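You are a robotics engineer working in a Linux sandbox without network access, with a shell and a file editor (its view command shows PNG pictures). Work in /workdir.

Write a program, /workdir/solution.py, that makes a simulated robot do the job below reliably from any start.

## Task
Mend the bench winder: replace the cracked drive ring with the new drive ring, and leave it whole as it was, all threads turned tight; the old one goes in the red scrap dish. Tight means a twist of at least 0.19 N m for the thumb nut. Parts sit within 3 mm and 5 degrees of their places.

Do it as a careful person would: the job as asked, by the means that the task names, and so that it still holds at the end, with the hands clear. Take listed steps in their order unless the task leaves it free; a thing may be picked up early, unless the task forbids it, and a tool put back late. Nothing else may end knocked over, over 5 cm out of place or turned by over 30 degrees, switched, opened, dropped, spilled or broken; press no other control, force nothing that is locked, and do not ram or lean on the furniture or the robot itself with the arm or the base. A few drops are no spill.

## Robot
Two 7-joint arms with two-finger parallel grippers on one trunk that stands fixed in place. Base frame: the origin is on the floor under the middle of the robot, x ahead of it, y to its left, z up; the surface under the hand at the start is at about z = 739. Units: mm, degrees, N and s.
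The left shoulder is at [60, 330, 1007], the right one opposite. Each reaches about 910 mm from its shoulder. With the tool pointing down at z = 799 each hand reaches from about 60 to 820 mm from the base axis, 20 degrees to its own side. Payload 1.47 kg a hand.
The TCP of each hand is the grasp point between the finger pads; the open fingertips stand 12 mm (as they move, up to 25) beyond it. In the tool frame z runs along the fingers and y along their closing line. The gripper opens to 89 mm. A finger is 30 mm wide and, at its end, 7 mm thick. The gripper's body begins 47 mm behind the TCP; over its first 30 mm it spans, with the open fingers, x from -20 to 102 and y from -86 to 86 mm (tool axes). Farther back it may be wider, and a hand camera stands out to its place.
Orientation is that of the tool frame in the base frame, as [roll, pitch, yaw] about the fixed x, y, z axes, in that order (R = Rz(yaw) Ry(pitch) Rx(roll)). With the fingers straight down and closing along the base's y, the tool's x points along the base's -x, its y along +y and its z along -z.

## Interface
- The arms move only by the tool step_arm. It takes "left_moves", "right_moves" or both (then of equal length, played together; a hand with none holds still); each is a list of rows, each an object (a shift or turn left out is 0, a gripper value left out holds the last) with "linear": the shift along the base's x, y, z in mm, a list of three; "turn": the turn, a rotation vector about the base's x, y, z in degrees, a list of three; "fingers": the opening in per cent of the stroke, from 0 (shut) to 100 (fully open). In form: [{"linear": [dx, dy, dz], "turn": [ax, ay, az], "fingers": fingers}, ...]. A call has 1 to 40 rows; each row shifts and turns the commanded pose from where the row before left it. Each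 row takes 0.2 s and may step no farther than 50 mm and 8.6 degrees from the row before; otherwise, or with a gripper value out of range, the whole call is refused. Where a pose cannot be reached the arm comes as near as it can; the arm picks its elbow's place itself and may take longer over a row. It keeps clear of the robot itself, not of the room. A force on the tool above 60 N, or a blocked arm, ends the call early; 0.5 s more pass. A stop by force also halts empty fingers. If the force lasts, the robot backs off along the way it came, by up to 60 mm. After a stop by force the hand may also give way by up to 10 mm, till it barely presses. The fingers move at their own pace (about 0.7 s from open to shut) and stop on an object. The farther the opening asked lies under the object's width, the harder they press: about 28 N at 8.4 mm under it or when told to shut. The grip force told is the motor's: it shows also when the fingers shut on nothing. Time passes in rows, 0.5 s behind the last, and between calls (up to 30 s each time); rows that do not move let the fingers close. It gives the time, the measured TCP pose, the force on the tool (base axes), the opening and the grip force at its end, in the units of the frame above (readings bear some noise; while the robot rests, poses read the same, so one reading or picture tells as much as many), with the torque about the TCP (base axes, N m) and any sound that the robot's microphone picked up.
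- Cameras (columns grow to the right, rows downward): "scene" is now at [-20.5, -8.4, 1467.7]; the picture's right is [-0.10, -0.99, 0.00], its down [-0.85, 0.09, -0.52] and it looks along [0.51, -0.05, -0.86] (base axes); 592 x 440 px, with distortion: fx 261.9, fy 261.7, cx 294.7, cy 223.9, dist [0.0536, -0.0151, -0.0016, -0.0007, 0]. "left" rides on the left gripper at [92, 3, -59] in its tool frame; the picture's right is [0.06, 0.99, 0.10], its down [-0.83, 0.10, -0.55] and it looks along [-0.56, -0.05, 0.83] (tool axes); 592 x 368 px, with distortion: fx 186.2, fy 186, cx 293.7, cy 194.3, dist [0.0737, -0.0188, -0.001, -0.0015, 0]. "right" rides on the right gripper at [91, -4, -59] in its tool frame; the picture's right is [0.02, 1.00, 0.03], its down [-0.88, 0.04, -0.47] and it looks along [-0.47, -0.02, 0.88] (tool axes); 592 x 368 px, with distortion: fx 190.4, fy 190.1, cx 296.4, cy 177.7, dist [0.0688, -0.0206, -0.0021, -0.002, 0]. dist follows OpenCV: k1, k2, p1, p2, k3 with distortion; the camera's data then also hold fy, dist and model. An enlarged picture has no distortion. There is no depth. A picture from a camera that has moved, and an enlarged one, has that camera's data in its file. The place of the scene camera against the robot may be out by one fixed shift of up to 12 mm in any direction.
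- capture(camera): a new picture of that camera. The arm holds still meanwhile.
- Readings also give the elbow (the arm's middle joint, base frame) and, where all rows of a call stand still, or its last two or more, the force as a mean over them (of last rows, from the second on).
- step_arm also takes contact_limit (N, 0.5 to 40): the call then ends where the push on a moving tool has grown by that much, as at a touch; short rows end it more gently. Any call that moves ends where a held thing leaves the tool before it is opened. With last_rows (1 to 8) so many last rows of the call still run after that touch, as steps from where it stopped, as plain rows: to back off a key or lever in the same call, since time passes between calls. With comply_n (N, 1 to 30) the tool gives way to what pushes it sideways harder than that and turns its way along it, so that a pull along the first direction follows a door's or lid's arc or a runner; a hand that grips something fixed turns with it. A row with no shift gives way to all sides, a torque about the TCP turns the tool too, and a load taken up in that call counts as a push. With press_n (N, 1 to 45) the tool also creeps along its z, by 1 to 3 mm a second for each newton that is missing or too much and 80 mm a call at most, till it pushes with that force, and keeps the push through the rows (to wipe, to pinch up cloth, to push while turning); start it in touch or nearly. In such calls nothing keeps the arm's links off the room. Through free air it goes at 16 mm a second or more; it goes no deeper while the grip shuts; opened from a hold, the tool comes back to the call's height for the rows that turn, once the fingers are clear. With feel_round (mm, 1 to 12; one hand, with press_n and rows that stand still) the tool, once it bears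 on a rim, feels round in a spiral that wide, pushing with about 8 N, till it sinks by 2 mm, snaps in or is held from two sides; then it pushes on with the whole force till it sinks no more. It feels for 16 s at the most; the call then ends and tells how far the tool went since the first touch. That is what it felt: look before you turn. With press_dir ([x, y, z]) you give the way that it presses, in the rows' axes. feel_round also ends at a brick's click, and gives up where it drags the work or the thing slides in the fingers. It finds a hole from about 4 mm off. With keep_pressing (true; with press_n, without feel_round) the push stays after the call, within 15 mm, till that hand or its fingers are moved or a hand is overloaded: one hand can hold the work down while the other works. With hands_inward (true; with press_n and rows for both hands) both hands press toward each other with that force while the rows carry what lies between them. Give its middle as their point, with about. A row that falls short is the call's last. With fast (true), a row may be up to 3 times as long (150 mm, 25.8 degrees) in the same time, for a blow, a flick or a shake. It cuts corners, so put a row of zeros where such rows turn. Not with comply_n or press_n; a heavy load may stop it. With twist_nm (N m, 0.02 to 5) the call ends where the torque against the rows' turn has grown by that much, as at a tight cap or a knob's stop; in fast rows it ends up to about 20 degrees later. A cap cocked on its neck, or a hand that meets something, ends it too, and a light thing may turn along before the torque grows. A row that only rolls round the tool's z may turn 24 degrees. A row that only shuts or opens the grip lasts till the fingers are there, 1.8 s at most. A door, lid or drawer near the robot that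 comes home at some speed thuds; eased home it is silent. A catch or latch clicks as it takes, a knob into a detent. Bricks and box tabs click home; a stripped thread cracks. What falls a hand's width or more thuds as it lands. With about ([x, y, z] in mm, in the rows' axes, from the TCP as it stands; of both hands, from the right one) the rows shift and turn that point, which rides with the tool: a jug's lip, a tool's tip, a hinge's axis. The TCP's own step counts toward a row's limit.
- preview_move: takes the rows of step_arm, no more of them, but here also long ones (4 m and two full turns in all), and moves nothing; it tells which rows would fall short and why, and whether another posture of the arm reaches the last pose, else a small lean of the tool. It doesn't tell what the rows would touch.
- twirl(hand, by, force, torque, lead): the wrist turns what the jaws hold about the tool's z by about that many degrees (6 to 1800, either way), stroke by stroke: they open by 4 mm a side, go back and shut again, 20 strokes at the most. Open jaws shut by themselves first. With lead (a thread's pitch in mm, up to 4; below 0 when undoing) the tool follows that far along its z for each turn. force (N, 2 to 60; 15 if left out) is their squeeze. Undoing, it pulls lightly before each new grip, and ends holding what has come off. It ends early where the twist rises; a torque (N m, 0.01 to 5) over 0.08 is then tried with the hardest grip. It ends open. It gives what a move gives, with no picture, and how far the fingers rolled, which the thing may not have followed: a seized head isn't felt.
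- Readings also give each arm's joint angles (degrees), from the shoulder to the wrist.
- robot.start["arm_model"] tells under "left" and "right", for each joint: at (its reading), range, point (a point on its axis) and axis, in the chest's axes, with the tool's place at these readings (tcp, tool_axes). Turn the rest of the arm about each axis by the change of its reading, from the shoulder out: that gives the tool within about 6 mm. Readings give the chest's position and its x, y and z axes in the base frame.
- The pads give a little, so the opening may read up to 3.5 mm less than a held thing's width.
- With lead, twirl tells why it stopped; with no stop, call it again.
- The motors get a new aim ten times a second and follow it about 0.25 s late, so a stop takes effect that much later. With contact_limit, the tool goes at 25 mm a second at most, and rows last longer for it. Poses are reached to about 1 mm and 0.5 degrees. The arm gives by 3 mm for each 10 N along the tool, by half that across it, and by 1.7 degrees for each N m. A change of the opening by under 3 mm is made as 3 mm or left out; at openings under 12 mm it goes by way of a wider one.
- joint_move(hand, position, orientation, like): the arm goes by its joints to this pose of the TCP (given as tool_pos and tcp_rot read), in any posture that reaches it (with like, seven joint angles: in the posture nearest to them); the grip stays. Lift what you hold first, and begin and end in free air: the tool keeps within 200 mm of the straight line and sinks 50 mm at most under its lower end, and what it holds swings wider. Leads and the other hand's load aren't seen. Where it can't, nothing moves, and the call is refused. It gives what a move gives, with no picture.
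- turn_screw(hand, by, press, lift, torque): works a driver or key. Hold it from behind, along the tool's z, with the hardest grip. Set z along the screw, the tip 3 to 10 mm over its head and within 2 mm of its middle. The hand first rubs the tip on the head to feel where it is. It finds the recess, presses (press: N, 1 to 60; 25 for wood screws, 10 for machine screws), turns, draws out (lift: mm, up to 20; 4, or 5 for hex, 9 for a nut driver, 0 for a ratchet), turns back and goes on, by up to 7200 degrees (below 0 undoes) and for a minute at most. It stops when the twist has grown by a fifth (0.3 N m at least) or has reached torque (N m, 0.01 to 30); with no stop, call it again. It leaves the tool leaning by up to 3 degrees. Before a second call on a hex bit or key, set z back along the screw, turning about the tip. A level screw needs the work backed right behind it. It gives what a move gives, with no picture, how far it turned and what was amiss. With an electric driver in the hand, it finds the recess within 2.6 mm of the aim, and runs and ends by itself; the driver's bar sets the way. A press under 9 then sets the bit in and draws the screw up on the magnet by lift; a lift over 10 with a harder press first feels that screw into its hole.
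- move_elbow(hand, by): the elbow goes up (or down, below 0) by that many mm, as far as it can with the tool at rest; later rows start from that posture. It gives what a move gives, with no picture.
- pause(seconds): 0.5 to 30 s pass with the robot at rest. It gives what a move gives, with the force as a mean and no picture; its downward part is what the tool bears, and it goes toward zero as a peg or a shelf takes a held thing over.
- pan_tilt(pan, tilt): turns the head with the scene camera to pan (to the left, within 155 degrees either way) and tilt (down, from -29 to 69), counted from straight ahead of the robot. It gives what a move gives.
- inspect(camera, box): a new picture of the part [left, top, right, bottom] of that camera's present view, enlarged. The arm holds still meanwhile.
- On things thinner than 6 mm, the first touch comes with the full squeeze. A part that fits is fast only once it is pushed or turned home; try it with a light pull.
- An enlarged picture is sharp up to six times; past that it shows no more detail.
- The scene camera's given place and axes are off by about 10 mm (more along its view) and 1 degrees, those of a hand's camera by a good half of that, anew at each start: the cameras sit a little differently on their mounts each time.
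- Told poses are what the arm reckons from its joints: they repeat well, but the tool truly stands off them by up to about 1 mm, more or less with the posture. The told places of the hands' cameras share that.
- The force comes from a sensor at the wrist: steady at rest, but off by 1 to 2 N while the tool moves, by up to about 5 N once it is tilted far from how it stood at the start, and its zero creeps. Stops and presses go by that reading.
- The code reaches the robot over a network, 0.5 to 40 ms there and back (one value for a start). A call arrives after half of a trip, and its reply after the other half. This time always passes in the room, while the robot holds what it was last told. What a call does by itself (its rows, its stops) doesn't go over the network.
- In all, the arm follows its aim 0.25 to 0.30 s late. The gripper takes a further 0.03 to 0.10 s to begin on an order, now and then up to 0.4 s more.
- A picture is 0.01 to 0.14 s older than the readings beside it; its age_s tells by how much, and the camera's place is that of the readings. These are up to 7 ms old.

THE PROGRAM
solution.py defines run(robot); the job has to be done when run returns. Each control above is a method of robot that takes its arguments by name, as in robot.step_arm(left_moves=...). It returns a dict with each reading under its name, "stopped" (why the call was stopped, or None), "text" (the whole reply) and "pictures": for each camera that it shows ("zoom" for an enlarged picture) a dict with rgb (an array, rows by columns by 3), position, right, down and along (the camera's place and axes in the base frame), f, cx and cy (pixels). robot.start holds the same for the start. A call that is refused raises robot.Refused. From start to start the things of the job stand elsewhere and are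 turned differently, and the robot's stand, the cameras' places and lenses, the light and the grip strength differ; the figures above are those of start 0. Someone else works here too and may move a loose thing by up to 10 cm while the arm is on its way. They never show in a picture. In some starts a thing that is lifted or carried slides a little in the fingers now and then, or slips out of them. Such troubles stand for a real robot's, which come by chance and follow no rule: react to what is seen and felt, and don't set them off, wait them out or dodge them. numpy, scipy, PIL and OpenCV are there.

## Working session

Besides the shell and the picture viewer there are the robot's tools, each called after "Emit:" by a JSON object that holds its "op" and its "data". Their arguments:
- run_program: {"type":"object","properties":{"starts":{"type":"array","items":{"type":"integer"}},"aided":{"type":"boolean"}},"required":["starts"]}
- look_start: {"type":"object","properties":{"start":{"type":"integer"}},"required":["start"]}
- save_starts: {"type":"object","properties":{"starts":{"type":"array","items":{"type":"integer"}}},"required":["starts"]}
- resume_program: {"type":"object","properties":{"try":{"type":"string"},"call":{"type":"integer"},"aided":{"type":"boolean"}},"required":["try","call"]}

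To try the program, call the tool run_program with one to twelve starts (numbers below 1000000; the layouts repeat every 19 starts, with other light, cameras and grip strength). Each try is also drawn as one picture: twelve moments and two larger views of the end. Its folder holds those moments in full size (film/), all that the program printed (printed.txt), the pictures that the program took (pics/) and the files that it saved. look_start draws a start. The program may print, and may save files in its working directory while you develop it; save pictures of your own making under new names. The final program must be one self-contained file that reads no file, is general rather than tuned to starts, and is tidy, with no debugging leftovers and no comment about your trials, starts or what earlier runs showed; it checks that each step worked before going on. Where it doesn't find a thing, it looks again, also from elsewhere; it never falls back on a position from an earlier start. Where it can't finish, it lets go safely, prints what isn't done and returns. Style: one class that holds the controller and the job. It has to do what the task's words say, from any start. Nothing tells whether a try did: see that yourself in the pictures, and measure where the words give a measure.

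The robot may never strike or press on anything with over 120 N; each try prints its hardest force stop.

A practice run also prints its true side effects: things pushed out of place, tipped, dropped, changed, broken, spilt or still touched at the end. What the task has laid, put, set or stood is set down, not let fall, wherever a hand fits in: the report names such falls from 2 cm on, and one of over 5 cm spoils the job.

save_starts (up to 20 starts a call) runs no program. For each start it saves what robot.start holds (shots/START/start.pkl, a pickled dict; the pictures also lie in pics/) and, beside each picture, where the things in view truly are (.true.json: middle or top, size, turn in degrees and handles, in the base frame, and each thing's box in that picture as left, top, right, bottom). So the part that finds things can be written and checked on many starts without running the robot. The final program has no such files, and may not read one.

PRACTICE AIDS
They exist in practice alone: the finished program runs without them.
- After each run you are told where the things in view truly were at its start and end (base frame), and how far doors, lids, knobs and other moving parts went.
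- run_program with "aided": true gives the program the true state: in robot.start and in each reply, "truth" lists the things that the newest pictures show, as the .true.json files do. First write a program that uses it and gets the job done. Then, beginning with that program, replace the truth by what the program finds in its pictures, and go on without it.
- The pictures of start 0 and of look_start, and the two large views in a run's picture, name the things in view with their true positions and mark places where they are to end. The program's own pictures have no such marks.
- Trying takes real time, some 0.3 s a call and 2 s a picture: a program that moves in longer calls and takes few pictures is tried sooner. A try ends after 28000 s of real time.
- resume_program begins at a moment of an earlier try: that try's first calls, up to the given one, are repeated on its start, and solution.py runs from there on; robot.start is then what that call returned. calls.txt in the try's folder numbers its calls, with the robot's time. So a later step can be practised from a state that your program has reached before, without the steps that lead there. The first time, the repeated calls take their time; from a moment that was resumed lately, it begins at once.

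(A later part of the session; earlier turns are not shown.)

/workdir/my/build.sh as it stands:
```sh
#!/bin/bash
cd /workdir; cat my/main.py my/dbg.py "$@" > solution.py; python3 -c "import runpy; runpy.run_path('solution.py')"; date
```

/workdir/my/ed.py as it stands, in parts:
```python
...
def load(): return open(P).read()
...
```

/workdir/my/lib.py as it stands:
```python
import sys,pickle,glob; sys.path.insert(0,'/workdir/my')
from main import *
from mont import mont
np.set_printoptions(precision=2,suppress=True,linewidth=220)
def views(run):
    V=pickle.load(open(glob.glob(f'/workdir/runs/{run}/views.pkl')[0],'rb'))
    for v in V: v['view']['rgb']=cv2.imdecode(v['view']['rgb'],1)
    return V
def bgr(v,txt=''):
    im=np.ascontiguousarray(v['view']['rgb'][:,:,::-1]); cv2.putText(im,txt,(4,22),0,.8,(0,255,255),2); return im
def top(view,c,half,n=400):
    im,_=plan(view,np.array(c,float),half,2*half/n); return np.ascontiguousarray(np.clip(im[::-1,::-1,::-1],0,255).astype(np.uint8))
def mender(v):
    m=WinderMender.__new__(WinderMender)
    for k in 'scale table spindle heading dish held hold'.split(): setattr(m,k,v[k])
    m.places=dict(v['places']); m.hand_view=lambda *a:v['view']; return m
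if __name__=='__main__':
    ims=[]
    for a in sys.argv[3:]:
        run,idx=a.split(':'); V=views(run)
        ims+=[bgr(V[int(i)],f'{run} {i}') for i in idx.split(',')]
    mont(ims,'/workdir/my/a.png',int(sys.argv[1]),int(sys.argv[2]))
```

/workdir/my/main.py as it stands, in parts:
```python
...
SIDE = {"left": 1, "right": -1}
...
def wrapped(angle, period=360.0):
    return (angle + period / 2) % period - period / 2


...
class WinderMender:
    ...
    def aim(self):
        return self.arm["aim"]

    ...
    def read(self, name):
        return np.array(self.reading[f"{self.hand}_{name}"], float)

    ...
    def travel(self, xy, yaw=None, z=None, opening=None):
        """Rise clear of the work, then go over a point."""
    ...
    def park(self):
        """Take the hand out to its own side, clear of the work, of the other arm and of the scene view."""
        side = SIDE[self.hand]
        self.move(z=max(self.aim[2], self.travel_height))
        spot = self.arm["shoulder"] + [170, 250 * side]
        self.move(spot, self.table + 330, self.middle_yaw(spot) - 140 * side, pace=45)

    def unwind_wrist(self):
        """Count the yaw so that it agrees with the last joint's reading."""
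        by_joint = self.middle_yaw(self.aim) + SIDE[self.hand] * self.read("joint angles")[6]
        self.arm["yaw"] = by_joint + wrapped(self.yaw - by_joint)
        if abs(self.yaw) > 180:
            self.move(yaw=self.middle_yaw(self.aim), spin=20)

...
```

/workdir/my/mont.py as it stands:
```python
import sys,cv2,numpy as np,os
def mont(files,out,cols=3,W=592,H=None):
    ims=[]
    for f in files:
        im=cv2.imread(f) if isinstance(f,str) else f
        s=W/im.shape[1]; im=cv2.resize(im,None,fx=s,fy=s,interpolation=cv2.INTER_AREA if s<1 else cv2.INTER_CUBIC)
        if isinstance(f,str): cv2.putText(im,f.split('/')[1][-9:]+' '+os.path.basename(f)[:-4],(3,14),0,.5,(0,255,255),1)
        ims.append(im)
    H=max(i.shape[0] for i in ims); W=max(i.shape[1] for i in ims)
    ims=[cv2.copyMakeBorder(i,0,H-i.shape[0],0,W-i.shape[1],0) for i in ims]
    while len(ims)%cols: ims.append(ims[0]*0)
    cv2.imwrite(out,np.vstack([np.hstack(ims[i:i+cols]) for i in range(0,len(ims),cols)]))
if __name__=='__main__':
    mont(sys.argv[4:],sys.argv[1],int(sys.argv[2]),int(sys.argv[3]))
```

Emit:
{"op": "resume_program", "data": {"try": "010_start19", "call": 269, "aided": true}}

```text
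start 19: the program ran to its end; ended at 489 s after 65 calls; force stops 0; side effects: the hand isn't clear of bw collar; picture: runs/012_start19/film.png
truly, at the start (base frame, mm): new drive ring middle [389.0, 197.0, 746.0], turned 134.0 degrees; clamp collar middle [466.0, 86.0, 808.0], turned -88.0 degrees; thumb nut middle [466.0, 86.0, 820.0], turned -88.0 degrees; cracked drive ring middle [466.0, 86.0, 795.0], turned -88.0 degrees; red scrap dish top [430.0, -136.0, 743.0], turned -105.0 degrees; scrap dish middle [430.0, -136.0, 754.0], turned -105.0 degrees; bust section middle [440.0, -330.0, 757.0], turned -127.0 degrees; waist section middle [551.0, -349.0, 760.0], turned -151.0 degrees; shoulder section middle [605.0, -438.0, 766.0], turned -109.0 degrees; leaflet middle [714.0, 138.0, 867.0], turned -80.0 degrees; hip section middle [414.0, -496.0, 763.0], turned -35.0 degrees
truly, at the end (base frame, mm): new drive ring middle [466.0, 87.0, 796.0], turned 132.0 degrees; clamp collar middle [465.0, 86.0, 808.0], turned -90.0 degrees; thumb nut middle [466.0, 86.0, 820.0], turned 20.0 degrees; cracked drive ring middle [432.0, -137.0, 750.0], turned -89.0 degrees; red scrap dish top [430.0, -137.0, 743.0], turned -105.0 degrees; scrap dish middle [430.0, -137.0, 754.0], turned -105.0 degrees; leaflet middle [714.0, 138.0, 867.0], turned -80.0 degrees; hip section middle [414.0, -496.0, 763.0], turned -35.0 degrees; bust section middle [440.0, -330.0, 757.0], turned -127.0 degrees
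 86.0, 842.1] [179.9, -0.1, -46.8] F [0.2, -0.8, 0.2] M [0.05, -0.04, 0.01] 27.6 27.7
    NUT 31.0 [814.0, 826.0]
t3 465.1 [465.2, 86.0, 842.1] [179.8, -0.1, -49.9] F [0.4, -1.4, -2.5] M [-0.1, 0.0, -0.03] 27.6 27.5
    NUT 28.0 [814.0, 826.0]
t3 466.0 [465.2, 86.0, 842.1] [179.8, -0.1, -52.4] F [0.2, -0.7, -2.7] M [0.1, -0.1, 0.29] 27.6 28.1
    NUT 25.0 [814.0, 826.0]
t3 467.0 [465.1, 86.1, 842.2] [179.9, -0.3, -55.4] F [-0.7, 0.2, -0.6] M [0.01, 0.11, 0.32] 27.6 28.2
    NUT 24.0 [814.0, 826.0]
t3 468.0 [465.3, 85.9, 842.3] [180.0, -0.3, -58.6] F [-0.6, -0.7, -0.3] M [0.08, -0.12, 0.42] 27.6 28.2
    NUT 23.0 [814.0, 826.0]
t3 469.0 [465.2, 85.9, 842.3] [-180.0, 0.0, -61.5] F [-0.3, -0.6, 0.1] M [0.02, 0.01, 0.37] 27.6 27.8
    NUT 23.0 [814.0, 826.0]
t3 469.9 [465.2, 86.0, 842.4] [-180.0, 0.0, -64.5] F [-0.2, -0.6, 0.4] M [0.04, 0.01, 0.38] 28.0 28.0
    NUT 22.0 [814.0, 826.0]
t3 470.9 [465.2, 86.0, 842.4] [180.0, 0.0, -67.7] F [0.1, -0.3, 0.1] M [0.08, -0.12, 0.31] 28.0 27.8
    NUT 22.0 [814.0, 826.0]
t3 471.9 [465.2, 86.1, 842.5] [179.9, 0.0, -70.5] F [-0.1, 0.0, 0.3] M [-0.06, 0.03, 0.18] 28.0 28.2
    NUT 22.0 [814.0, 826.0]
t3 472.9 [465.1, 86.3, 842.6] [179.9, 0.0, -73.5] F [-0.5, -0.3, 0.4] M [0.08, -0.11, 0.19] 27.6 27.8
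    NUT 22.0 [814.0, 826.0]
t3 473.8 [465.1, 86.5, 842.6] [179.9, 0.0, -76.7] F [-0.3, -0.2, 0.2] M [0.08, -0.13, 0.17] 27.6 27.8
    NUT 22.0 [814.0, 826.0]
t3 474.8 [465.2, 86.2, 842.7] [179.9, 0.1, -79.7] F [-0.3, 0.1, 0.1] M [0.05, -0.02, 0.24] 27.2 28.1
    NUT 21.0 [814.0, 826.0]
t3 475.8 [465.2, 86.2, 842.8] [179.9, 0.1, -82.6] F [-0.1, 0.0, 0.3] M [0.05, 0.07, 0.34] 27.6 28.0
    NUT 21.0 [814.0, 826.0]
t3 476.8 [465.2, 86.5, 842.8] [179.8, 0.1, -85.6] F [-0.3, -0.1, 0.2] M [0.04, 0.09, 0.36] 27.6 27.6
    NUT 21.0 [814.0, 826.0]
t3 477.8 [465.1, 86.4, 842.9] [-179.9, 0.1, -88.5] F [-0.6, 1.4, 0.3] M [0.08, 0.03, 0.31] 28.0 28.5
    NUT 21.0 [814.0, 826.0]
t3 478.7 [465.1, 86.1, 843.0] [-179.9, 0.1, -91.6] F [0.3, -0.4, -0.5] M [0.04, -0.08, 0.32] 28.0 27.7
    NUT 21.0 [814.0, 826.0]
t3 479.7 [465.3, 86.2, 842.8] [-179.9, 0.1, -94.7] F [0.3, -0.4, -0.3] M [0.06, -0.14, 0.24] 28.0 27.9
    NUT 20.0 [814.0, 826.0]
t3 480.7 [465.3, 86.3, 842.8] [-179.9, 0.1, -97.6] F [-0.1, -0.4, 0.3] M [0.03, -0.07, 0.18] 27.6 28.3
    NUT 20.0 [814.0, 826.0]
[0.23, 0.09, 0.13, 0.16, 0.08, 0.01, -0.03, 0.09]
open 488.6 [465.7, 86.1, 842.4] [-179.8, 0.1, -98.0] F [0.0, 0.0, 0.2] M [0.01, -0.02, 0.0] 39.6 0.1
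    NUT 20.0 [814.0, 826.0]
```

```bash
cd /workdir && cat > my/sec.sh <<'E'
#!/bin/bash
# sec.sh run from to
awk -v a="$2" -v b="$3" '$0~a{f=1} f&&b!=""&&$0~b{exit} f' /workdir/runs/$1/log.txt | sed -E 's/^ *//; s/stopped in row/row/; s/\((left|right) hand\)://; s/the torque grew by the amount asked/TW/; s/ q7 -?[0-9]+//; s/contact_limit/cl/; s/ t [0-9.]+ / /' | cut -c1-${4:-200}
E
chmod +x my/sec.sh; my/sec.sh 010_start0 '>scrap_old' '>fit new'; echo ======; my/sec.sh 010_start6 '>put_in_dish' '' | head -70; grep see_dish runs/010_start6/log.txt
```

```text
>scrap_old_ring
>transfer cracked drive ring fn fn fn
>locate cracked drive ring
.#137 l 465.9 87.0 875.1 | 179.8 -0.3 179.3 F 0.0 0.0 0.2 Mz 0.0 gap 58.0 0.1
>see_on_spindle cracked drive ring
pic 17
<see_on_spindle [465.74 86.64 802.1 ] TRUE [466.0, 86.0] top 802.4 tilt 0
<locate [465.74 86.64 802.1 ] 
>fetch cracked drive ring [ 430.96 -136.97]
>pick cracked drive ring
.#139 l 465.7 86.8 875.1 | 179.8 -0.3 179.3 F -0.2 -0.1 0.4 Mz -0.01 gap 58.0 0.1
.#140 l 465.9 86.5 840.1 | -179.9 0.0 179.1 F 0.2 -0.2 0.4 Mz 0.0 gap 58.0 0.1
.#141 l 466.1 86.6 814.3 | -179.9 0.0 179.1 F 0.0 -0.1 0.4 Mz 0.0 gap 58.0 0.0 cl=5.0
.#142 l 466.0 86.5 814.4 | -179.9 0.0 179.1 F -0.2 0.1 0.6 Mz 0.0 gap 43.6 24.4
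>draw_off
.#143 l 466.3 86.8 854.0 | -179.9 0.0 179.1 F -0.3 -0.1 -0.6 Mz -0.01 gap 43.6 24.3 cl=10
.#144 l 466.1 86.5 874.2 | -179.9 0.0 179.1 F 0.0 -0.1 -0.2 Mz 0.0 gap 43.6 23.6
<pick True 
<fetch True 
>put_in_dish
>find_dish
.#145 l 441.2 -71.6 875.2 | 179.9 0.0 179.7 F 0.0 0.1 0.4 Mz 0.0 gap 34.0 0.0 row 9  the held thing left the tool
pic 18
<see_dish True ([ 434.73 -148.65],119.1,87.3,-18.4)
>set_down [ 434.73 -148.65 743. ]
.#147 l 435.4 -149.0 874.8 | -179.9 0.1 170.2 F 0.1 0.0 0.3 Mz -0.01 gap 34.0 0.0
>let_go
.#148 l 435.3 -149.0 874.7 | -179.9 0.1 170.2 F 0.1 0.0 0.2 Mz -0.01 gap 54.0 0.1
.#149 l 435.3 -149.0 874.7 | -179.9 0.1 170.2 F 0.1 -0.1 0.4 Mz -0.01 gap 54.0 0.0
<set_down True 
>locate cracked drive ring
.#150 l 435.4 -148.9 875.5 | -179.9 0.1 166.0 F 0.0 0.1 0.2 Mz -0.01 gap 58.0 0.1
>see_lying cracked drive ring [ 435.14 -148.96 756.48] 15
pic 19
<see_face ([ 430.21 -144.75 756.48],1.034) 
<looks_like cracked drive ring [ 430.21 -144.75 756.48] False 
<see_lying None TRUE [430.0, -145.0] top 756.7 tilt 0
.#152 l 435.3 -148.6 874.9 | 179.9 -0.1 -154.1 F 0.1 -0.1 0.3 Mz 0.0 gap 58.0 0.1
>see_lying cracked drive ring [ 435.14 -148.96 756.48] 15
pic 20
<see_face ([ 430.32 -144.59 756.48],1.038) 
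<looks_like cracked drive ring [ 430.32 -144.59 756.48] False 
<see_lying None TRUE [430.0, -145.0] top 756.7 tilt 0
.#154 l 435.7 -148.2 925.3 | -179.9 0.0 -179.8 F 0.2 0.0 0.4 Mz -0.01 gap 58.0 0.1
pic 21
>candidates <view> cracked drive ring [ 435.14 -148.96 739. ]
<looks_like cracked drive ring [ 430.98 -144.32 752.48] True 
<looks_like cracked drive ring [481.38 -49.92 752.48] False 
<looks_like cracked drive ring [ 395.78 -180.32 752.48] True 
<looks_like cracked drive ring [ 440.58 -310.72 752.48] False 
<looks_like cracked drive ring [437.7 -28.53 789.81] False 
<candidates ([ 429.52 -144.3 756.48],[ 394.92 -179.68 756.48]) 
.#156 l 429.3 -144.3 875.5 | 179.9 -0.2 161.8 F -0.1 -0.3 0.3 Mz 0.0 gap 58.0 0.0
>see_lying cracked drive ring [ 429.52 -144.3 756.48] 15
pic 22
<see_face ([ 430.14 -144.71 756.48],1.030) 
<see_lying [ 430.14 -144.71 756.48] TRUE [430.0, -145.0] top 756.7 tilt 0
<locate [ 430.14 -144.71 756.48] 
>use left
======
>put_in_dish
>find_dish
.#159 l 525.2 -84.8 868.9 | -179.8 0.2 179.4 F 0.2 -0.2 -0.8 Mz 0.0 gap 43.1 24.0 left hand out of reach, approached as far as the arm can: row 9 (row 9: joint 1 at its end (1 is at the shoulder); sho
pic 18
<see_dish True ([ 508.96 -171.74],112.5,94.5,0.000)
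>set_down [ 508.96 -171.74 736.96]
.#161 l 525.0 -84.7 868.9 | -179.8 0.2 179.4 F 0.1 0.1 -0.5 Mz 0.0 gap 43.1 23.6 left hand out of reach, approached as far as the arm can: row 1 (row 1: joint 1 at its end (1 is at the shoulder); shor
.#162 l 524.4 -85.1 799.1 | -179.9 0.1 179.4 F 0.0 0.2 -0.6 Mz 0.0 gap 43.1 23.9
.#163 l 524.4 -85.1 787.2 | 180.0 0.1 179.4 F -0.1 -0.2 0.3 Mz 0.02 gap 43.1 23.7 cl=4.0 row 5  CONTACT
.#164 l 525.5 -83.7 865.3 | -179.9 0.1 179.9 F -0.5 0.0 -0.3 Mz 0.01 gap 43.1 23.8 left hand out of reach, approached as far as the arm can: row 8 (row 8: joint 1 at its end (1 is at the shoulder); sh
<set_down False 
>find_dish
.#165 l 525.3 -83.9 865.1 | -179.9 0.1 179.8 F -0.4 0.0 -0.6 Mz 0.0 gap 43.1 23.8 left hand out of reach, approached as far as the arm can: row 1 (row 1: joint 1 at its end (1 is at the shoulder); sho
pic 19
<see_dish True ([ 509.21 -171.49],112.5,94.5,0.000)
>set_down [ 509.21 -171.49 736.96]
.#167 l 525.6 -85.1 864.7 | -179.9 0.1 179.9 F 0.0 -0.1 -0.8 Mz 0.0 gap 43.1 23.7 left hand out of reach, approached as far as the arm can: row 1 (row 1: joint 1 at its end (1 is at the shoulder); sho
.#168 l 524.7 -84.3 798.9 | -179.9 0.0 179.8 F 0.1 -0.2 -0.4 Mz 0.0 gap 43.1 23.8
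.#169 l 525.0 -84.1 786.7 | -179.9 0.0 179.9 F -0.6 0.2 0.4 Mz 0.02 gap 43.1 23.5 cl=4.0 row 5  CONTACT
.#170 l 526.1 -83.2 869.8 | -179.9 0.0 179.9 F 0.1 0.0 -0.6 Mz 0.0 gap 43.1 24.0
<set_down False 
>find_dish
.#171 l 526.0 -83.2 869.7 | -179.9 0.0 179.9 F -0.1 0.1 -0.8 Mz 0.0 gap 43.1 23.8 left hand out of reach, approached as far as the arm can: row 1 (row 1: joint 1 at its end (1 is at the shoulder); sho
pic 20
<see_dish True ([ 509.46 -171.24],112.5,94.5,0.000)
>set_down [ 509.46 -171.24 736.96]
.#173 l 526.2 -83.3 870.0 | -179.9 0.0 179.9 F -0.2 0.1 -0.6 Mz 0.0 gap 43.1 24.0 left hand out of reach, approached as far as the arm can: row 1 (row 1: joint 1 at its end (1 is at the shoulder); sho
.#174 l 526.0 -83.5 798.3 | -179.9 0.0 -179.7 F 0.0 -0.3 -0.4 Mz 0.0 gap 43.1 23.8
.#175 l 526.5 -83.5 787.1 | -179.9 0.0 -179.7 F -0.4 0.1 0.3 Mz 0.01 gap 43.1 24.0 cl=4.0 row 5  CONTACT
.#176 l 526.2 -83.2 869.8 | -179.9 0.0 -179.7 F 0.0 -0.3 -0.9 Mz 0.0 gap 43.1 24.2
<set_down False 
>withdraw
.#177 l 526.2 -83.6 786.9 | 180.0 0.0 179.8 F -0.5 0.2 0.4 Mz 0.02 gap 43.1 23.6 cl=4.0 row 19  CONTACT
.#178 l 525.7 -84.1 786.6 | -179.8 -0.1 179.8 F -1.1 -2.5 -0.7 Mz 0.0 gap 53.2 0.0
>park
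.#179 l 526.4 -83.2 869.8 | 180.0 0.0 179.8 F 0.1 -0.3 -0.2 Mz 0.0 gap 53.7 0.0
.#180 l 228.7 579.4 1062.6 | 179.8 0.0 -84.1 F 0.2 -0.5 -0.1 Mz 0.0 gap 53.7 0.2
cpu 4.639569688
    <see_dish True ([ 508.71 -171.99],112.5,94.5,0.000)
        <see_dish True ([ 508.96 -171.74],112.5,94.5,0.000)
        <see_dish True ([ 509.21 -171.49],112.5,94.5,0.000)
        <see_dish True ([ 509.46 -171.24],112.5,94.5,0.000)
```

```bash
cd /workdir && grep -c "out of reach" runs/0{09,10}_start*/log.txt; grep -h "out of reach" runs/010_start{15,18,11,19,0}/log.txt | cut -c1-300 | head; python3 - <<'E'
import pickle,numpy as np
np.set_printoptions(precision=2,suppress=True,linewidth=220)
for s in range(20):
    d=pickle.load(open(f'/workdir/shots/{s}/start.pkl','rb'))
    print(s,d['left_joint angles'],d['left_elbow'],d['right_joint angles'])
d=pickle.load(open(f'/workdir/shots/6/start.pkl','rb'))
for h in('left','right'):
    for k,v in d['arm_model'][h].items(): print(h,k,v)
E
cat > solution.py <<'E'
def run(robot):
    print(robot.start['text'])
    r=robot.preview_move(left_moves=[{'linear':[-16,-87,0]}]); print(r.keys()); print(r['text'])
    r=robot.move_elbow(hand='left',by=-60); print(r['left_joint angles'],r['left_elbow'],r['left_tool_pos'],r['stopped'])
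    r=robot.preview_move(left_moves=[{'linear':[-16,-87,0]}]); print(r['text'])
    r=robot.move_elbow(hand='left',by=150); print(r['left_joint angles'],r['left_elbow'],r['left_tool_pos'],r['stopped'])
    r=robot.preview_move(left_moves=[{'linear':[-16,-87,0]}]); print(r['text'])
E
```

```text
runs/009_start11/log.txt:0
runs/009_start15/log.txt:0
runs/009_start19/log.txt:2
runs/010_start0/log.txt:0
runs/010_start11/log.txt:0
runs/010_start15/log.txt:0
runs/010_start18/log.txt:0
runs/010_start19/log.txt:0
runs/010_start6/log.txt:8
0 [96.8, -47.5, -62.9, 117.5, -41.1, 89.1, -135.3] [129.9, 523.1, 1222.9] [3.4, 6.6, 27.3, 101.5, -3.2, 72.6, -148.6]
1 [50.1, -30.2, -26.2, 119.4, -12.9, 88.2, -152.5] [9.0, 426.9, 1283.8] [27.7, 3.4, 7.9, 88.3, -0.5, 88.3, -144.4]
2 [69.3, -35.3, -39.4, 123.2, -21.7, 85.7, -142.9] [42.9, 469.0, 1269.1] [60.9, -28.8, -22.6, 116.2, -10.7, 90.8, -139.3]
3 [64.6, -21.6, -24.2, 112.2, -8.7, 87.7, -137.8] [52.1, 395.9, 1297.0] [94.5, -34.6, -53.6, 114.0, -27.2, 88.4, -132.8]
4 [72.3, -25.3, -41.5, 119.5, -16.7, 80.4, -143.5] [66.1, 426.0, 1289.1] [64.9, -13.2, -34.5, 115.1, -7.6, 75.9, -147.1]
5 [70.8, -30.1, -40.3, 120.6, -19.2, 83.7, -143.2] [54.9, 446.9, 1280.9] [56.5, -21.4, -18.7, 120.0, -6.9, 80.5, -139.8]
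6 [86.0, -46.8, -58.7, 122.6, -38.6, 87.1, -140.1] [90.8, 528.1, 1227.0] [66.4, -17.2, -37.8, 123.1, -11.1, 71.0, -146.5]
7 [47.3, -35.2, -25.8, 124.6, -14.5, 87.9, -153.7] [-11.0, 441.0, 1274.0] [30.9, -6.0, -1.3, 109.6, -0.1, 76.3, -150.2]
8 [72.4, -32.7, -51.4, 123.9, -25.4, 79.0, -149.1] [60.1, 467.0, 1271.1] [65.7, -15.6, -35.5, 115.4, -9.2, 77.5, -146.8]
9 [34.5, -28.8, -16.0, 124.4, -7.7, 83.5, -158.7] [-11.9, 397.0, 1288.1] [8.9, 13.1, 27.2, 90.1, -6.1, 78.3, -143.3]
10 [90.6, -42.1, -48.9, 116.2, -30.4, 93.9, -132.2] [101.0, 500.0, 1248.1] [57.5, -10.3, -27.3, 111.6, -4.8, 77.7, -148.4]
11 [-59.4, -42.9, 46.3, 126.4, 29.5, 86.6, 156.2] [5.1, 161.9, 1246.0] [35.1, -10.5, 4.1, 110.2, 0.8, 80.3, -141.0]
12 [69.5, -34.3, -40.7, 125.9, -21.6, 82.0, -142.7] [46.0, 466.1, 1271.0] [65.2, -12.0, -35.5, 120.0, -7.3, 69.9, -147.2]
13 [68.6, -41.8, -49.5, 126.9, -30.7, 84.1, -149.0] [35.1, 503.1, 1248.0] [38.0, -6.3, 3.8, 102.1, 0.5, 84.2, -138.1]
14 [35.8, -6.6, -6.1, 110.0, -0.7, 76.5, -150.1] [78.2, 324.0, 1303.8] [60.4, -36.2, -23.1, 120.8, -13.4, 93.1, -139.4]
15 [73.2, -21.8, -43.5, 123.4, -15.5, 73.4, -143.6] [73.0, 410.9, 1293.0] [66.3, -19.2, -38.1, 124.2, -12.3, 71.5, -146.3]
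16 [72.2, -25.8, -42.1, 122.1, -17.3, 78.1, -143.4] [65.0, 428.9, 1288.0] [65.9, -22.9, -37.5, 122.9, -14.1, 76.0, -146.0]
17 [52.0, -20.7, -14.7, 115.7, -5.2, 84.4, -141.3] [36.2, 381.9, 1299.2] [88.5, -41.1, -50.9, 122.6, -30.8, 86.7, -132.4]
18 [22.6, 3.6, 13.5, 107.0, -0.9, 69.4, -143.5] [119.1, 292.0, 1296.0] [84.3, -48.8, -42.7, 117.7, -31.1, 100.5, -133.3]
19 [68.4, -39.4, -36.3, 117.1, -22.2, 95.9, -143.7] [33.0, 483.9, 1259.8] [65.1, -12.8, -35.5, 119.4, -7.8, 71.3, -147.1]
left at [86.01, -46.85, -58.74, 122.6, -38.61, 87.11, -140.07]
left range [[-175.0, 175.0], [-116.0, 118.0], [-175.0, 175.0], [-3.0, 181.0], [-175.0, 175.0], [-95.0, 178.0], [-175.0, 175.0]]
left point [[60.0, 330.0, 0.0], [60.0, 330.0, 0.0], [45.1, 543.2, 200.4], [91.2, 527.8, 220.3], [387.1, 343.7, 263.8], [387.1, 343.7, 263.8], [445.4, 294.8, 166.8]]
left axis [[0.0, 0.0, -1.0], [0.9976, 0.0695, 0.0], [0.0507, -0.7278, -0.6839], [0.4771, 0.6193, -0.6236], [-0.7665, 0.6403, 0.0495], [0.6411, 0.7674, -0.0005], [-0.0004, 0.001, 1.0]]
left slides [False, False, False, False, False, False, False]
left tcp [445.5, 294.7, 17.0]
left tool_axes [[-1.0, -0.001, -0.0004], [-0.001, 1.0, -0.001], [0.0004, -0.001, -1.0]]
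right at [66.44, -17.23, -37.79, 123.07, -11.07, 71.03, -146.46]
right range [[-175.0, 175.0], [-116.0, 118.0], [-175.0, 175.0], [-3.0, 181.0], [-175.0, 175.0], [-95.0, 178.0], [-175.0, 175.0]]
right point [[60.0, -330.0, 0.0], [60.0, -330.0, 0.0], [25.3, -409.6, 279.8], [70.6, -386.1, 292.1], [369.4, -205.8, 252.8], [369.4, -205.8, 252.8], [432.7, -163.8, 155.8]]
right axis [[0.0, 0.0, 1.0], [-0.9167, 0.3996, 0.0], [-0.1184, -0.2716, 0.9551], [-0.4905, 0.8523, 0.1815], [0.7881, 0.5228, -0.325], [-0.5528, 0.8333, -0.0001], [0.0001, -0.0001, -1.0]]
right slides [False, False, False, False, False, False, False]
right tcp [432.7, -163.8, 6.0]
right tool_axes [[-1.0, -0.0004, -0.0001], [-0.0004, 1.0, -0.0001], [0.0001, -0.0001, -1.0]]
```

Emit:
{"op": "resume_program", "data": {"try": "010_start6", "call": 159}}

```text
start 6: the program ran to its end; ended at 270 s after 5 calls; force stops 0; side effects: bw ring old is still touched; picture: runs/013_start6/film.png
truly, at the start (base frame, mm): new drive ring middle [543.0, 204.0, 741.0], turned 92.0 degrees; clamp collar middle [554.0, 71.0, 803.0], turned -94.0 degrees; thumb nut middle [554.0, 71.0, 815.0], turned -94.0 degrees; cracked drive ring middle [554.0, 71.0, 790.0], turned -94.0 degrees; red scrap dish top [509.0, -172.0, 738.0], turned -92.0 degrees; scrap dish middle [509.0, -172.0, 748.0], turned -92.0 degrees; bust section middle [423.0, -386.0, 752.0], turned -105.0 degrees; waist section middle [568.0, -381.0, 755.0], turned -81.0 degrees; leaflet middle [772.0, -35.0, 876.0], turned -90.0 degrees; shoulder section middle [602.0, -473.0, 762.0], turned -97.0 degrees
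truly, at the end (base frame, mm): new drive ring middle [543.0, 204.0, 741.0], turned 92.0 degrees; clamp collar middle [470.0, 136.0, 740.0], turned -92.0 degrees; thumb nut middle [464.0, 55.0, 740.0], turned 69.0 degrees; cracked drive ring middle [525.0, -85.0, 851.0], turned -93.0 degrees; red scrap dish top [509.0, -172.0, 738.0], turned -92.0 degrees; scrap dish middle [509.0, -172.0, 748.0], turned -92.0 degrees; leaflet middle [772.0, -35.0, 876.0], turned -90.0 degrees; waist section middle [568.0, -381.0, 755.0], turned -81.0 degrees; bust section middle [423.0, -386.0, 752.0], turned -105.0 degrees; shoulder section middle [602.0, -473.0, 762.0], turned -97.0 degrees; hip section middle [504.0, -540.0, 757.0], turned -44.0 degrees; cast iron foot middle [493.0, -671.0, 751.0], turned -65.0 degrees
time_s: 268.0
left_tool_pos: [525.1, -84.9, 868.9]
left_tcp_rot: [-179.8, 0.2, 179.4]
left_ft_force: [0.2, -0.2, -0.8]
left_moment: [0.04, 0.03, 0.0]
left_finger_gap: 43.1
left_finger_force: 24.4
left_joint angles: [175.2, -74.8, -90.6, 80.0, -75.1, 91.7, -105.3]
left_elbow: [346.1, 300.9, 1083.1]
left hand out of reach, approached as far as the arm can: row 9 (row 9: joint 1 at its end (1 is at the shoulder); short by 21.0 mm and 0.0 degrees)
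right_tool_pos: [230.2, -579.9, 1069.0]
right_tcp_rot: [-179.8, -0.2, 84.3]
right_ft_force: [-0.7, -0.5, 0.1]
right_moment: [0.09, -0.1, 0.0]
right_finger_gap: 88.9
right_finger_force: 0.0
right_joint angles: [12.4, -54.2, -41.0, 128.2, -32.2, 97.0, -103.2]
right_elbow: [-142.0, -410.0, 1211.1]
left joints allow a turn about the tool's z of: [70.0, -280.0]
chest position: [-0.0, -0.0, 1007.0]
chest axes: [[1.0, -0.0001, 0.0], [0.0001, 1.0, 0.0], [0.0, 0.0, 1.0]]
head pan, tilt: [6.1, 53.9]
dict_keys(['stopped', 'text', 'left hand would fall short', 'pictures'])
left hand would fall short: row 1 (row 1: joint 1 at its end (1 is at the shoulder); short by 88.0 mm and 0.0 degrees; another posture of the arm reaches the last pose)
[175.3, -76.1, -89.2, 79.8, -76.6, 93.0, -105.0] [348.1, 301.0, 1077.9] [524.9, -84.9, 868.8] None
left hand would fall short: row 1 (row 1: joint 1 at its end (1 is at the shoulder); short by 89.0 mm and 0.0 degrees; another posture of the arm reaches the last pose)
[175.2, -74.6, -90.9, 80.0, -74.8, 91.5, -105.3] [346.0, 301.1, 1084.0] [525.0, -84.8, 868.9] None
left hand would fall short: row 1 (row 1: joint 1 at its end (1 is at the shoulder); short by 88.0 mm and 0.0 degrees; another posture of the arm reaches the last pose)
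```

```bash
cd /workdir && cat > my/expJ.py <<'E'

def script(m):
    def show(t): print(m.hand, t, m.reading['time_s'], m.read('tool_pos'), m.read('joint angles').round(), m.read('elbow').round(), 'SHORT' if 'out of reach' in m.reading['text'] else '')
    for m.hand in SIDE:
        m.unwind_wrist(); m.park(); show('park')
        try:
            m.reading = m.robot.joint_move(hand=m.hand, position=m.aim.tolist(), orientation=[180, 0, float(wrapped(180 + m.yaw))], like=[-56, -45, 0, 125, 0, 95, -140])
        except m.robot.Refused as e: print('refused', e)
        show('jm')
    for m.hand in SIDE:
        s = SIDE[m.hand]
        for x, y in ((400, 100), (350, 250), (480, 0), (480, -200), (300, -100), (350, 300), (480, 80), (480, -200)):
            m.travel([x, y * s], z=1010); show((x, y * s))
        m.park(); show('park')
E
my/build.sh my/expJ.py
```

```text
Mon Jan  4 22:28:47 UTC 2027
```

Emit:
{"op": "run_program", "data": {"starts": [6,11], "aided": true}}

```text
start 6: the program ran to its end; ended at 72 s after 26 calls; force stops 0; side effects: none; picture: runs/014_start6/film.png
truly, at the start (base frame, mm): new drive ring middle [543.0, 204.0, 741.0], turned 92.0 degrees; clamp collar middle [554.0, 71.0, 803.0], turned -94.0 degrees; thumb nut middle [554.0, 71.0, 815.0], turned -94.0 degrees; cracked drive ring middle [554.0, 71.0, 790.0], turned -94.0 degrees; red scrap dish top [509.0, -172.0, 738.0], turned -92.0 degrees; scrap dish middle [509.0, -172.0, 748.0], turned -92.0 degrees; bust section middle [423.0, -386.0, 752.0], turned -105.0 degrees; waist section middle [568.0, -381.0, 755.0], turned -81.0 degrees; leaflet middle [772.0, -35.0, 876.0], turned -90.0 degrees; shoulder section middle [602.0, -473.0, 762.0],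 turned -97.0 degrees
truly, at the end (base frame, mm): new drive ring middle [543.0, 204.0, 741.0], turned 92.0 degrees; clamp collar middle [554.0, 71.0, 803.0], turned -94.0 degrees; thumb nut middle [554.0, 71.0, 815.0], turned -94.0 degrees; cracked drive ring middle [554.0, 71.0, 790.0], turned -94.0 degrees; red scrap dish top [509.0, -172.0, 738.0], turned -92.0 degrees; hip section middle [504.0, -540.0, 757.0], turned -44.0 degrees; bust section middle [423.0, -386.0, 752.0], turned -105.0 degrees; cast iron foot middle [493.0, -671.0, 751.0], turned -65.0 degrees
left park 4.8 [ 229.7  580.3 1069.5] [ 26. -65. -43. 127. -40. 106. -93.] [-147.  472. 1167.] 
left jm 7.0 [ 230.   580.1 1068.8] [ -52.  -34.   -2.  131.   -2.   84. -138.] [ -16.  235. 1278.] 
right park 11.8 [ 230.2 -580.3 1068.7] [  12.  -54.  -41.  128.  -32.   97. -103.] [-143. -409. 1210.] 
right jm 13.8 [ 229.9 -580.1 1067.8] [ -52.  -34.   -2.  131.   -2.   84. -139.] [ -16. -235. 1279.] 
left (400, 100) 17.8 [ 399.6   99.6 1010.1] [ -13.  -18.   42.  123.   12.   71. -156.] [  18.  284. 1298.] 
left (350, 250) 19.9 [ 348.7  249.3 1010.4] [ -10.  -38.   20.  141.   12.   76. -167.] [ -77.  288. 1268.] 
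left (480, 0) 22.9 [ 480.3   -0.5 1009.9] [  -1.   15.   45.   96.  -11.   74. -134.] [ 173.  295. 1280.] 
left (480, -200) 25.4 [ 474.  -193.4 1011.1] [  38.   51.   37.   39.  -28.   95. -119.] [ 241.  148. 1158.] 
left (300, -100) 27.8 [ 300.2  -99.1 1009.9] [  12.    5.   51.  106.   -4.   71. -116.] [ 107.  279. 1296.] 
left (350, 300) 31.4 [ 350.2  299.7 1010.1] [  -4.  -38.    8.  142.    5.   75. -160.] [ -77.  312. 1271.] 
left (480, 80) 34.2 [ 479.9   79.4 1010. ] [   6.    2.   26.  107.   -1.   70. -148.] [ 117.  301. 1298.] 
left (480, -200) 36.9 [ 474.1 -192.8 1009.3] [  41.   50.   28.   40.  -21.   94. -122.] [ 235.  145. 1161.] 
left park 43.1 [ 229.9  580.4 1070. ] [ -21.  -39.  -24.  130.  -15.   86. -124.] [ -84.  297. 1266.] 
right (400, -100) 47.0 [ 399.5  -99.4 1010. ] [ -14.  -18.   43.  123.   12.   71. -156.] [  18. -283. 1298.] 
right (350, -250) 49.2 [ 349.2 -250.2 1010.1] [ -10.  -38.   20.  141.   12.   76. -168.] [ -76. -289. 1269.] 
right (480, 0) 52.2 [ 479.7    0.6 1009.8] [  -1.   15.   45.   96.  -11.   74. -134.] [ 173. -295. 1280.] 
right (480, 200) 54.5 [ 473.4  192.8 1010.1] [  38.   51.   37.   39.  -28.   95. -119.] [ 241. -147. 1157.] 
right (300, 100) 56.9 [ 300.2  100.7 1010.2] [  12.    5.   51.  106.   -4.   71. -116.] [ 108. -278. 1296.] 
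right (350, -300) 60.5 [ 350.2 -300.2 1010. ] [  -5.  -38.    9.  142.    6.   75. -161.] [ -76. -310. 1271.] 
right (480, -80) 63.2 [ 480.   -80.1 1009.8] [   6.    2.   25.  107.   -1.   70. -148.] [ 117. -301. 1298.] 
right (480, 200) 66.0 [ 474.3  192.8 1009.6] [  41.   49.   28.   41.  -20.   93. -122.] [ 235. -147. 1163.] 
right park 72.1 [ 230.7 -579.5 1070.1] [ -21.  -39.  -24.  130.  -15.   86. -123.] [ -85. -297. 1265.]

start 11: the program ran to its end; ended at 74 s after 27 calls; force stops 0; side effects: none; picture: runs/014_start11/film.png
truly, at the start (base frame, mm): new drive ring middle [596.0, 243.0, 750.0], turned -137.0 degrees; clamp collar middle [487.0, 156.0, 809.0], turned -83.0 degrees; thumb nut middle [487.0, 156.0, 821.0], turned -83.0 degrees; cracked drive ring middle [487.0, 156.0, 798.0], turned -83.0 degrees; red scrap dish top [465.0, -72.0, 748.0], turned -74.0 degrees; scrap dish middle [465.0, -72.0, 758.0], turned -74.0 degrees; bust section middle [549.0, -290.0, 761.0], turned -47.0 degrees; leaflet middle [773.0, 165.0, 868.0], turned -79.0 degrees
truly, at the end (base frame, mm): new drive ring middle [596.0, 243.0, 750.0], turned -137.0 degrees; clamp collar middle [487.0, 156.0, 809.0], turned -83.0 degrees; thumb nut middle [487.0, 156.0, 821.0], turned -83.0 degrees; cracked drive ring middle [487.0, 156.0, 798.0], turned -83.0 degrees; red scrap dish top [465.0, -72.0, 748.0], turned -74.0 degrees; hip section middle [457.0, -400.0, 766.0], turned -76.0 degrees
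left park 7.9 [ 229.8  580.  1069.5] [ -10.  -43.  -31.  130.  -21.   88. -117.] [-109.  328. 1252.] 
left jm 9.5 [ 230.3  579.2 1069.1] [ -52.  -35.   -3.  131.   -2.   84. -138.] [ -18.  234. 1278.] 
right park 14.4 [ 230.5 -581.2 1069.3] [  -6.  -44.  -33.  130.  -22.   89. -115.] [-114. -340. 1248.] 
right jm 16.1 [ 230.3 -580.3 1069. ] [ -52.  -34.   -3.  131.   -2.   84. -138.] [ -17. -235. 1278.] 
left (400, 100) 20.1 [ 399.2   99.1 1010.5] [ -13.  -18.   42.  123.   12.   71. -157.] [  17.  284. 1298.] 
left (350, 250) 22.2 [ 349.   249.7 1010.1] [ -10.  -38.   20.  141.   12.   76. -168.] [ -76.  289. 1269.] 
left (480, 0) 25.4 [ 480.3   -0.4 1010.3] [  -1.   15.   45.   95.  -11.   74. -134.] [ 174.  295. 1280.] 
left (480, -200) 27.8 [ 473.9 -192.7 1010.1] [  38.   51.   38.   40.  -28.   95. -119.] [ 241.  150. 1159.] 
left (300, -100) 30.1 [ 300.   -99.9 1010.2] [  12.    5.   51.  106.   -4.   71. -116.] [ 107.  279. 1296.] 
left (350, 300) 33.7 [ 350.2  299.8 1010.3] [  -5.  -38.    9.  142.    5.   75. -160.] [ -77.  310. 1271.] 
left (480, 80) 36.4 [ 480.    79.6 1010.3] [   6.    2.   25.  107.   -1.   70. -148.] [ 117.  301. 1298.] 
left (480, -200) 39.2 [ 474.7 -192.6 1010.2] [  41.   49.   27.   40.  -20.   94. -122.] [ 234.  146. 1162.] 
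left park 45.3 [ 229.7  579.9 1068.6] [ -21.  -39.  -24.  131.  -15.   86. -123.] [ -85.  297. 1265.] 
right (400, -100) 49.3 [ 399.3  -99.8 1010.5] [ -13.  -18.   42.  123.   13.   71. -157.] [  16. -284. 1298.] 
right (350, -250) 51.5 [ 349.3 -250.3 1010.1] [ -10.  -38.   20.  141.   12.   76. -168.] [ -76. -289. 1269.] 
right (480, 0) 54.4 [ 479.5   -0.1 1010.2] [  -1.   15.   45.   96.  -11.   74. -134.] [ 173. -295. 1280.] 
right (480, 200) 56.8 [ 474.2  192.7 1010.3] [  39.   52.   37.   38.  -29.   96. -119.] [ 241. -145. 1155.] 
right (300, 100) 59.1 [ 299.4   99.6 1010.4] [  11.    4.   51.  107.   -3.   70. -117.] [ 106. -279. 1297.] 
right (350, -300) 62.7 [ 349.8 -300.  1009.9] [  -4.  -38.    8.  142.    5.   75. -160.] [ -77. -312. 1271.] 
right (480, -80) 65.5 [ 480.7  -79.5 1010.6] [   5.    3.   26.  107.   -2.   71. -148.] [ 118. -301. 1298.] 
right (480, 200) 68.2 [ 474.2  192.7 1009.9] [  41.   50.   28.   40.  -21.   94. -121.] [ 235. -145. 1161.] 
right park 74.4 [ 230.5 -579.8 1068.1] [ -21.  -39.  -24.  131.  -15.   86. -124.] [ -85. -298. 1265.]
```

```bash
cd /workdir && cat runs/014_start6/printed.txt; head -5 runs/014_start11/printed.txt
```

```text
left park 4.8 [ 229.7  580.3 1069.5] [ 26. -65. -43. 127. -40. 106. -93.] [-147.  472. 1167.] 
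left jm 7.0 [ 230.   580.1 1068.8] [ -52.  -34.   -2.  131.   -2.   84. -138.] [ -16.  235. 1278.] 
right park 11.8 [ 230.2 -580.3 1068.7] [  12.  -54.  -41.  128.  -32.   97. -103.] [-143. -409. 1210.] 
right jm 13.8 [ 229.9 -580.1 1067.8] [ -52.  -34.   -2.  131.   -2.   84. -139.] [ -16. -235. 1279.] 
left (400, 100) 17.8 [ 399.6   99.6 1010.1] [ -13.  -18.   42.  123.   12.   71. -156.] [  18.  284. 1298.] 
left (350, 250) 19.9 [ 348.7  249.3 1010.4] [ -10.  -38.   20.  141.   12.   76. -167.] [ -77.  288. 1268.] 
left (480, 0) 22.9 [ 480.3   -0.5 1009.9] [  -1.   15.   45.   96.  -11.   74. -134.] [ 173.  295. 1280.] 
left (480, -200) 25.4 [ 474.  -193.4 1011.1] [  38.   51.   37.   39.  -28.   95. -119.] [ 241.  148. 1158.] 
left (300, -100) 27.8 [ 300.2  -99.1 1009.9] [  12.    5.   51.  106.   -4.   71. -116.] [ 107.  279. 1296.] 
left (350, 300) 31.4 [ 350.2  299.7 1010.1] [  -4.  -38.    8.  142.    5.   75. -160.] [ -77.  312. 1271.] 
left (480, 80) 34.2 [ 479.9   79.4 1010. ] [   6.    2.   26.  107.   -1.   70. -148.] [ 117.  301. 1298.] 
left (480, -200) 36.9 [ 474.1 -192.8 1009.3] [  41.   50.   28.   40.  -21.   94. -122.] [ 235.  145. 1161.] 
left park 43.1 [ 229.9  580.4 1070. ] [ -21.  -39.  -24.  130.  -15.   86. -124.] [ -84.  297. 1266.] 
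right (400, -100) 47.0 [ 399.5  -99.4 1010. ] [ -14.  -18.   43.  123.   12.   71. -156.] [  18. -283. 1298.] 
right (350, -250) 49.2 [ 349.2 -250.2 1010.1] [ -10.  -38.   20.  141.   12.   76. -168.] [ -76. -289. 1269.] 
right (480, 0) 52.2 [ 479.7    0.6 1009.8] [  -1.   15.   45.   96.  -11.   74. -134.] [ 173. -295. 1280.] 
right (480, 200) 54.5 [ 473.4  192.8 1010.1] [  38.   51.   37.   39.  -28.   95. -119.] [ 241. -147. 1157.] 
right (300, 100) 56.9 [ 300.2  100.7 1010.2] [  12.    5.   51.  106.   -4.   71. -116.] [ 108. -278. 1296.] 
right (350, -300) 60.5 [ 350.2 -300.2 1010. ] [  -5.  -38.    9.  142.    6.   75. -161.] [ -76. -310. 1271.] 
right (480, -80) 63.2 [ 480.   -80.1 1009.8] [   6.    2.   25.  107.   -1.   70. -148.] [ 117. -301. 1298.] 
right (480, 200) 66.0 [ 474.3  192.8 1009.6] [  41.   49.   28.   41.  -20.   93. -122.] [ 235. -147. 1163.] 
right park 72.1 [ 230.7 -579.5 1070.1] [ -21.  -39.  -24.  130.  -15.   86. -123.] [ -85. -297. 1265.] 
left park 7.9 [ 229.8  580.  1069.5] [ -10.  -43.  -31.  130.  -21.   88. -117.] [-109.  328. 1252.] 
left jm 9.5 [ 230.3  579.2 1069.1] [ -52.  -35.   -3.  131.   -2.   84. -138.] [ -18.  234. 1278.] 
right park 14.4 [ 230.5 -581.2 1069.3] [  -6.  -44.  -33.  130.  -22.   89. -115.] [-114. -340. 1248.] 
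right jm 16.1 [ 230.3 -580.3 1069. ] [ -52.  -34.   -3.  131.   -2.   84. -138.] [ -17. -235. 1278.] 
left (400, 100) 20.1 [ 399.2   99.1 1010.5] [ -13.  -18.   42.  123.   12.   71. -157.] [  17.  284. 1298.] 
```

```bash
cd /workdir && grep -h "<check_hold" runs/010_start*/log.txt | sed 's/^ *<check_hold//' | awk '{$1="";print}' | cut -c1-120 | awk 'NR%2==0'; grep -c "left the tool" runs/0*/log.txt | grep -v ":0"; python3 my/lib.py 3 500 010_start0:18,19,21,35 010_start19:26,31
```

```text
 TRUE [465.0, 87.0] top 848.7 tilt 0 hold [ 0.18 0.05 -11.82] top [465.18 86.45 849.08]
 TRUE [465.0, 87.0] top 846.7 tilt 0 hold [ -0.93 0.32 -15.2 ] top [465.48 86.94 846.5 ]
 TRUE [466.0, 88.0] top 847.9 tilt 1 hold [ -0.43 -0.13 -21.08] top [466.16 88.19 847.52]
 TRUE [487.0, 156.0] top 848.7 tilt 0 hold [ 0.27 0.38 -13.77] top [487.75 156.1 849.43]
 TRUE [488.0, 156.0] top 846.1 tilt 0 hold [ -0.73 -0.22 -16.64] top [488.27 156.48 846.76]
 TRUE [487.0, 157.0] top 847.9 tilt 0 hold [ -0.06 0.2 -15.05] top [488.36 157.63 848.15]
 TRUE [696.0, 53.0] top 834.1 tilt 0 hold [ -0.61 0.12 -15.13] top [695.48 53.39 833.47]
 TRUE [695.0, 53.0] top 832.8 tilt 0 hold [ 0.3 0. -17.39] top [695.1 53.1 832.11]
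 TRUE [695.0, 52.0] top 833.6 tilt 0 hold [ 0.53 0.17 -15.76] top [695.66 51.47 832.74]
 TRUE [440.0, -70.0] top 855.8 tilt 0 hold [ 2.6 -0.34 -13.25] top [440.76 -70.54 854.95]
 TRUE [441.0, -71.0] top 852.8 tilt 0 hold [ -0.12 -0.02 -15.65] top [440.68 -70.92 852.85]
 TRUE [440.0, -69.0] top 854.0 tilt 0 hold [ -0.77 0.1 -14.65] top [439.92 -69.44 854.15]
 TRUE [466.0, 87.0] top 848.7 tilt 0 hold [ -0.76 0.06 -12.87] top [464.34 86.57 848.73]
 TRUE [465.0, 86.0] top 846.7 tilt 0 hold [ 0.43 0.22 -15.74] top [465.03 86.31 846.26]
 TRUE [466.0, 87.0] top 848.2 tilt 0 hold [ -0.87 0.16 -14.81] top [465.85 87.49 847.59]
runs/010_start0/log.txt:1
```

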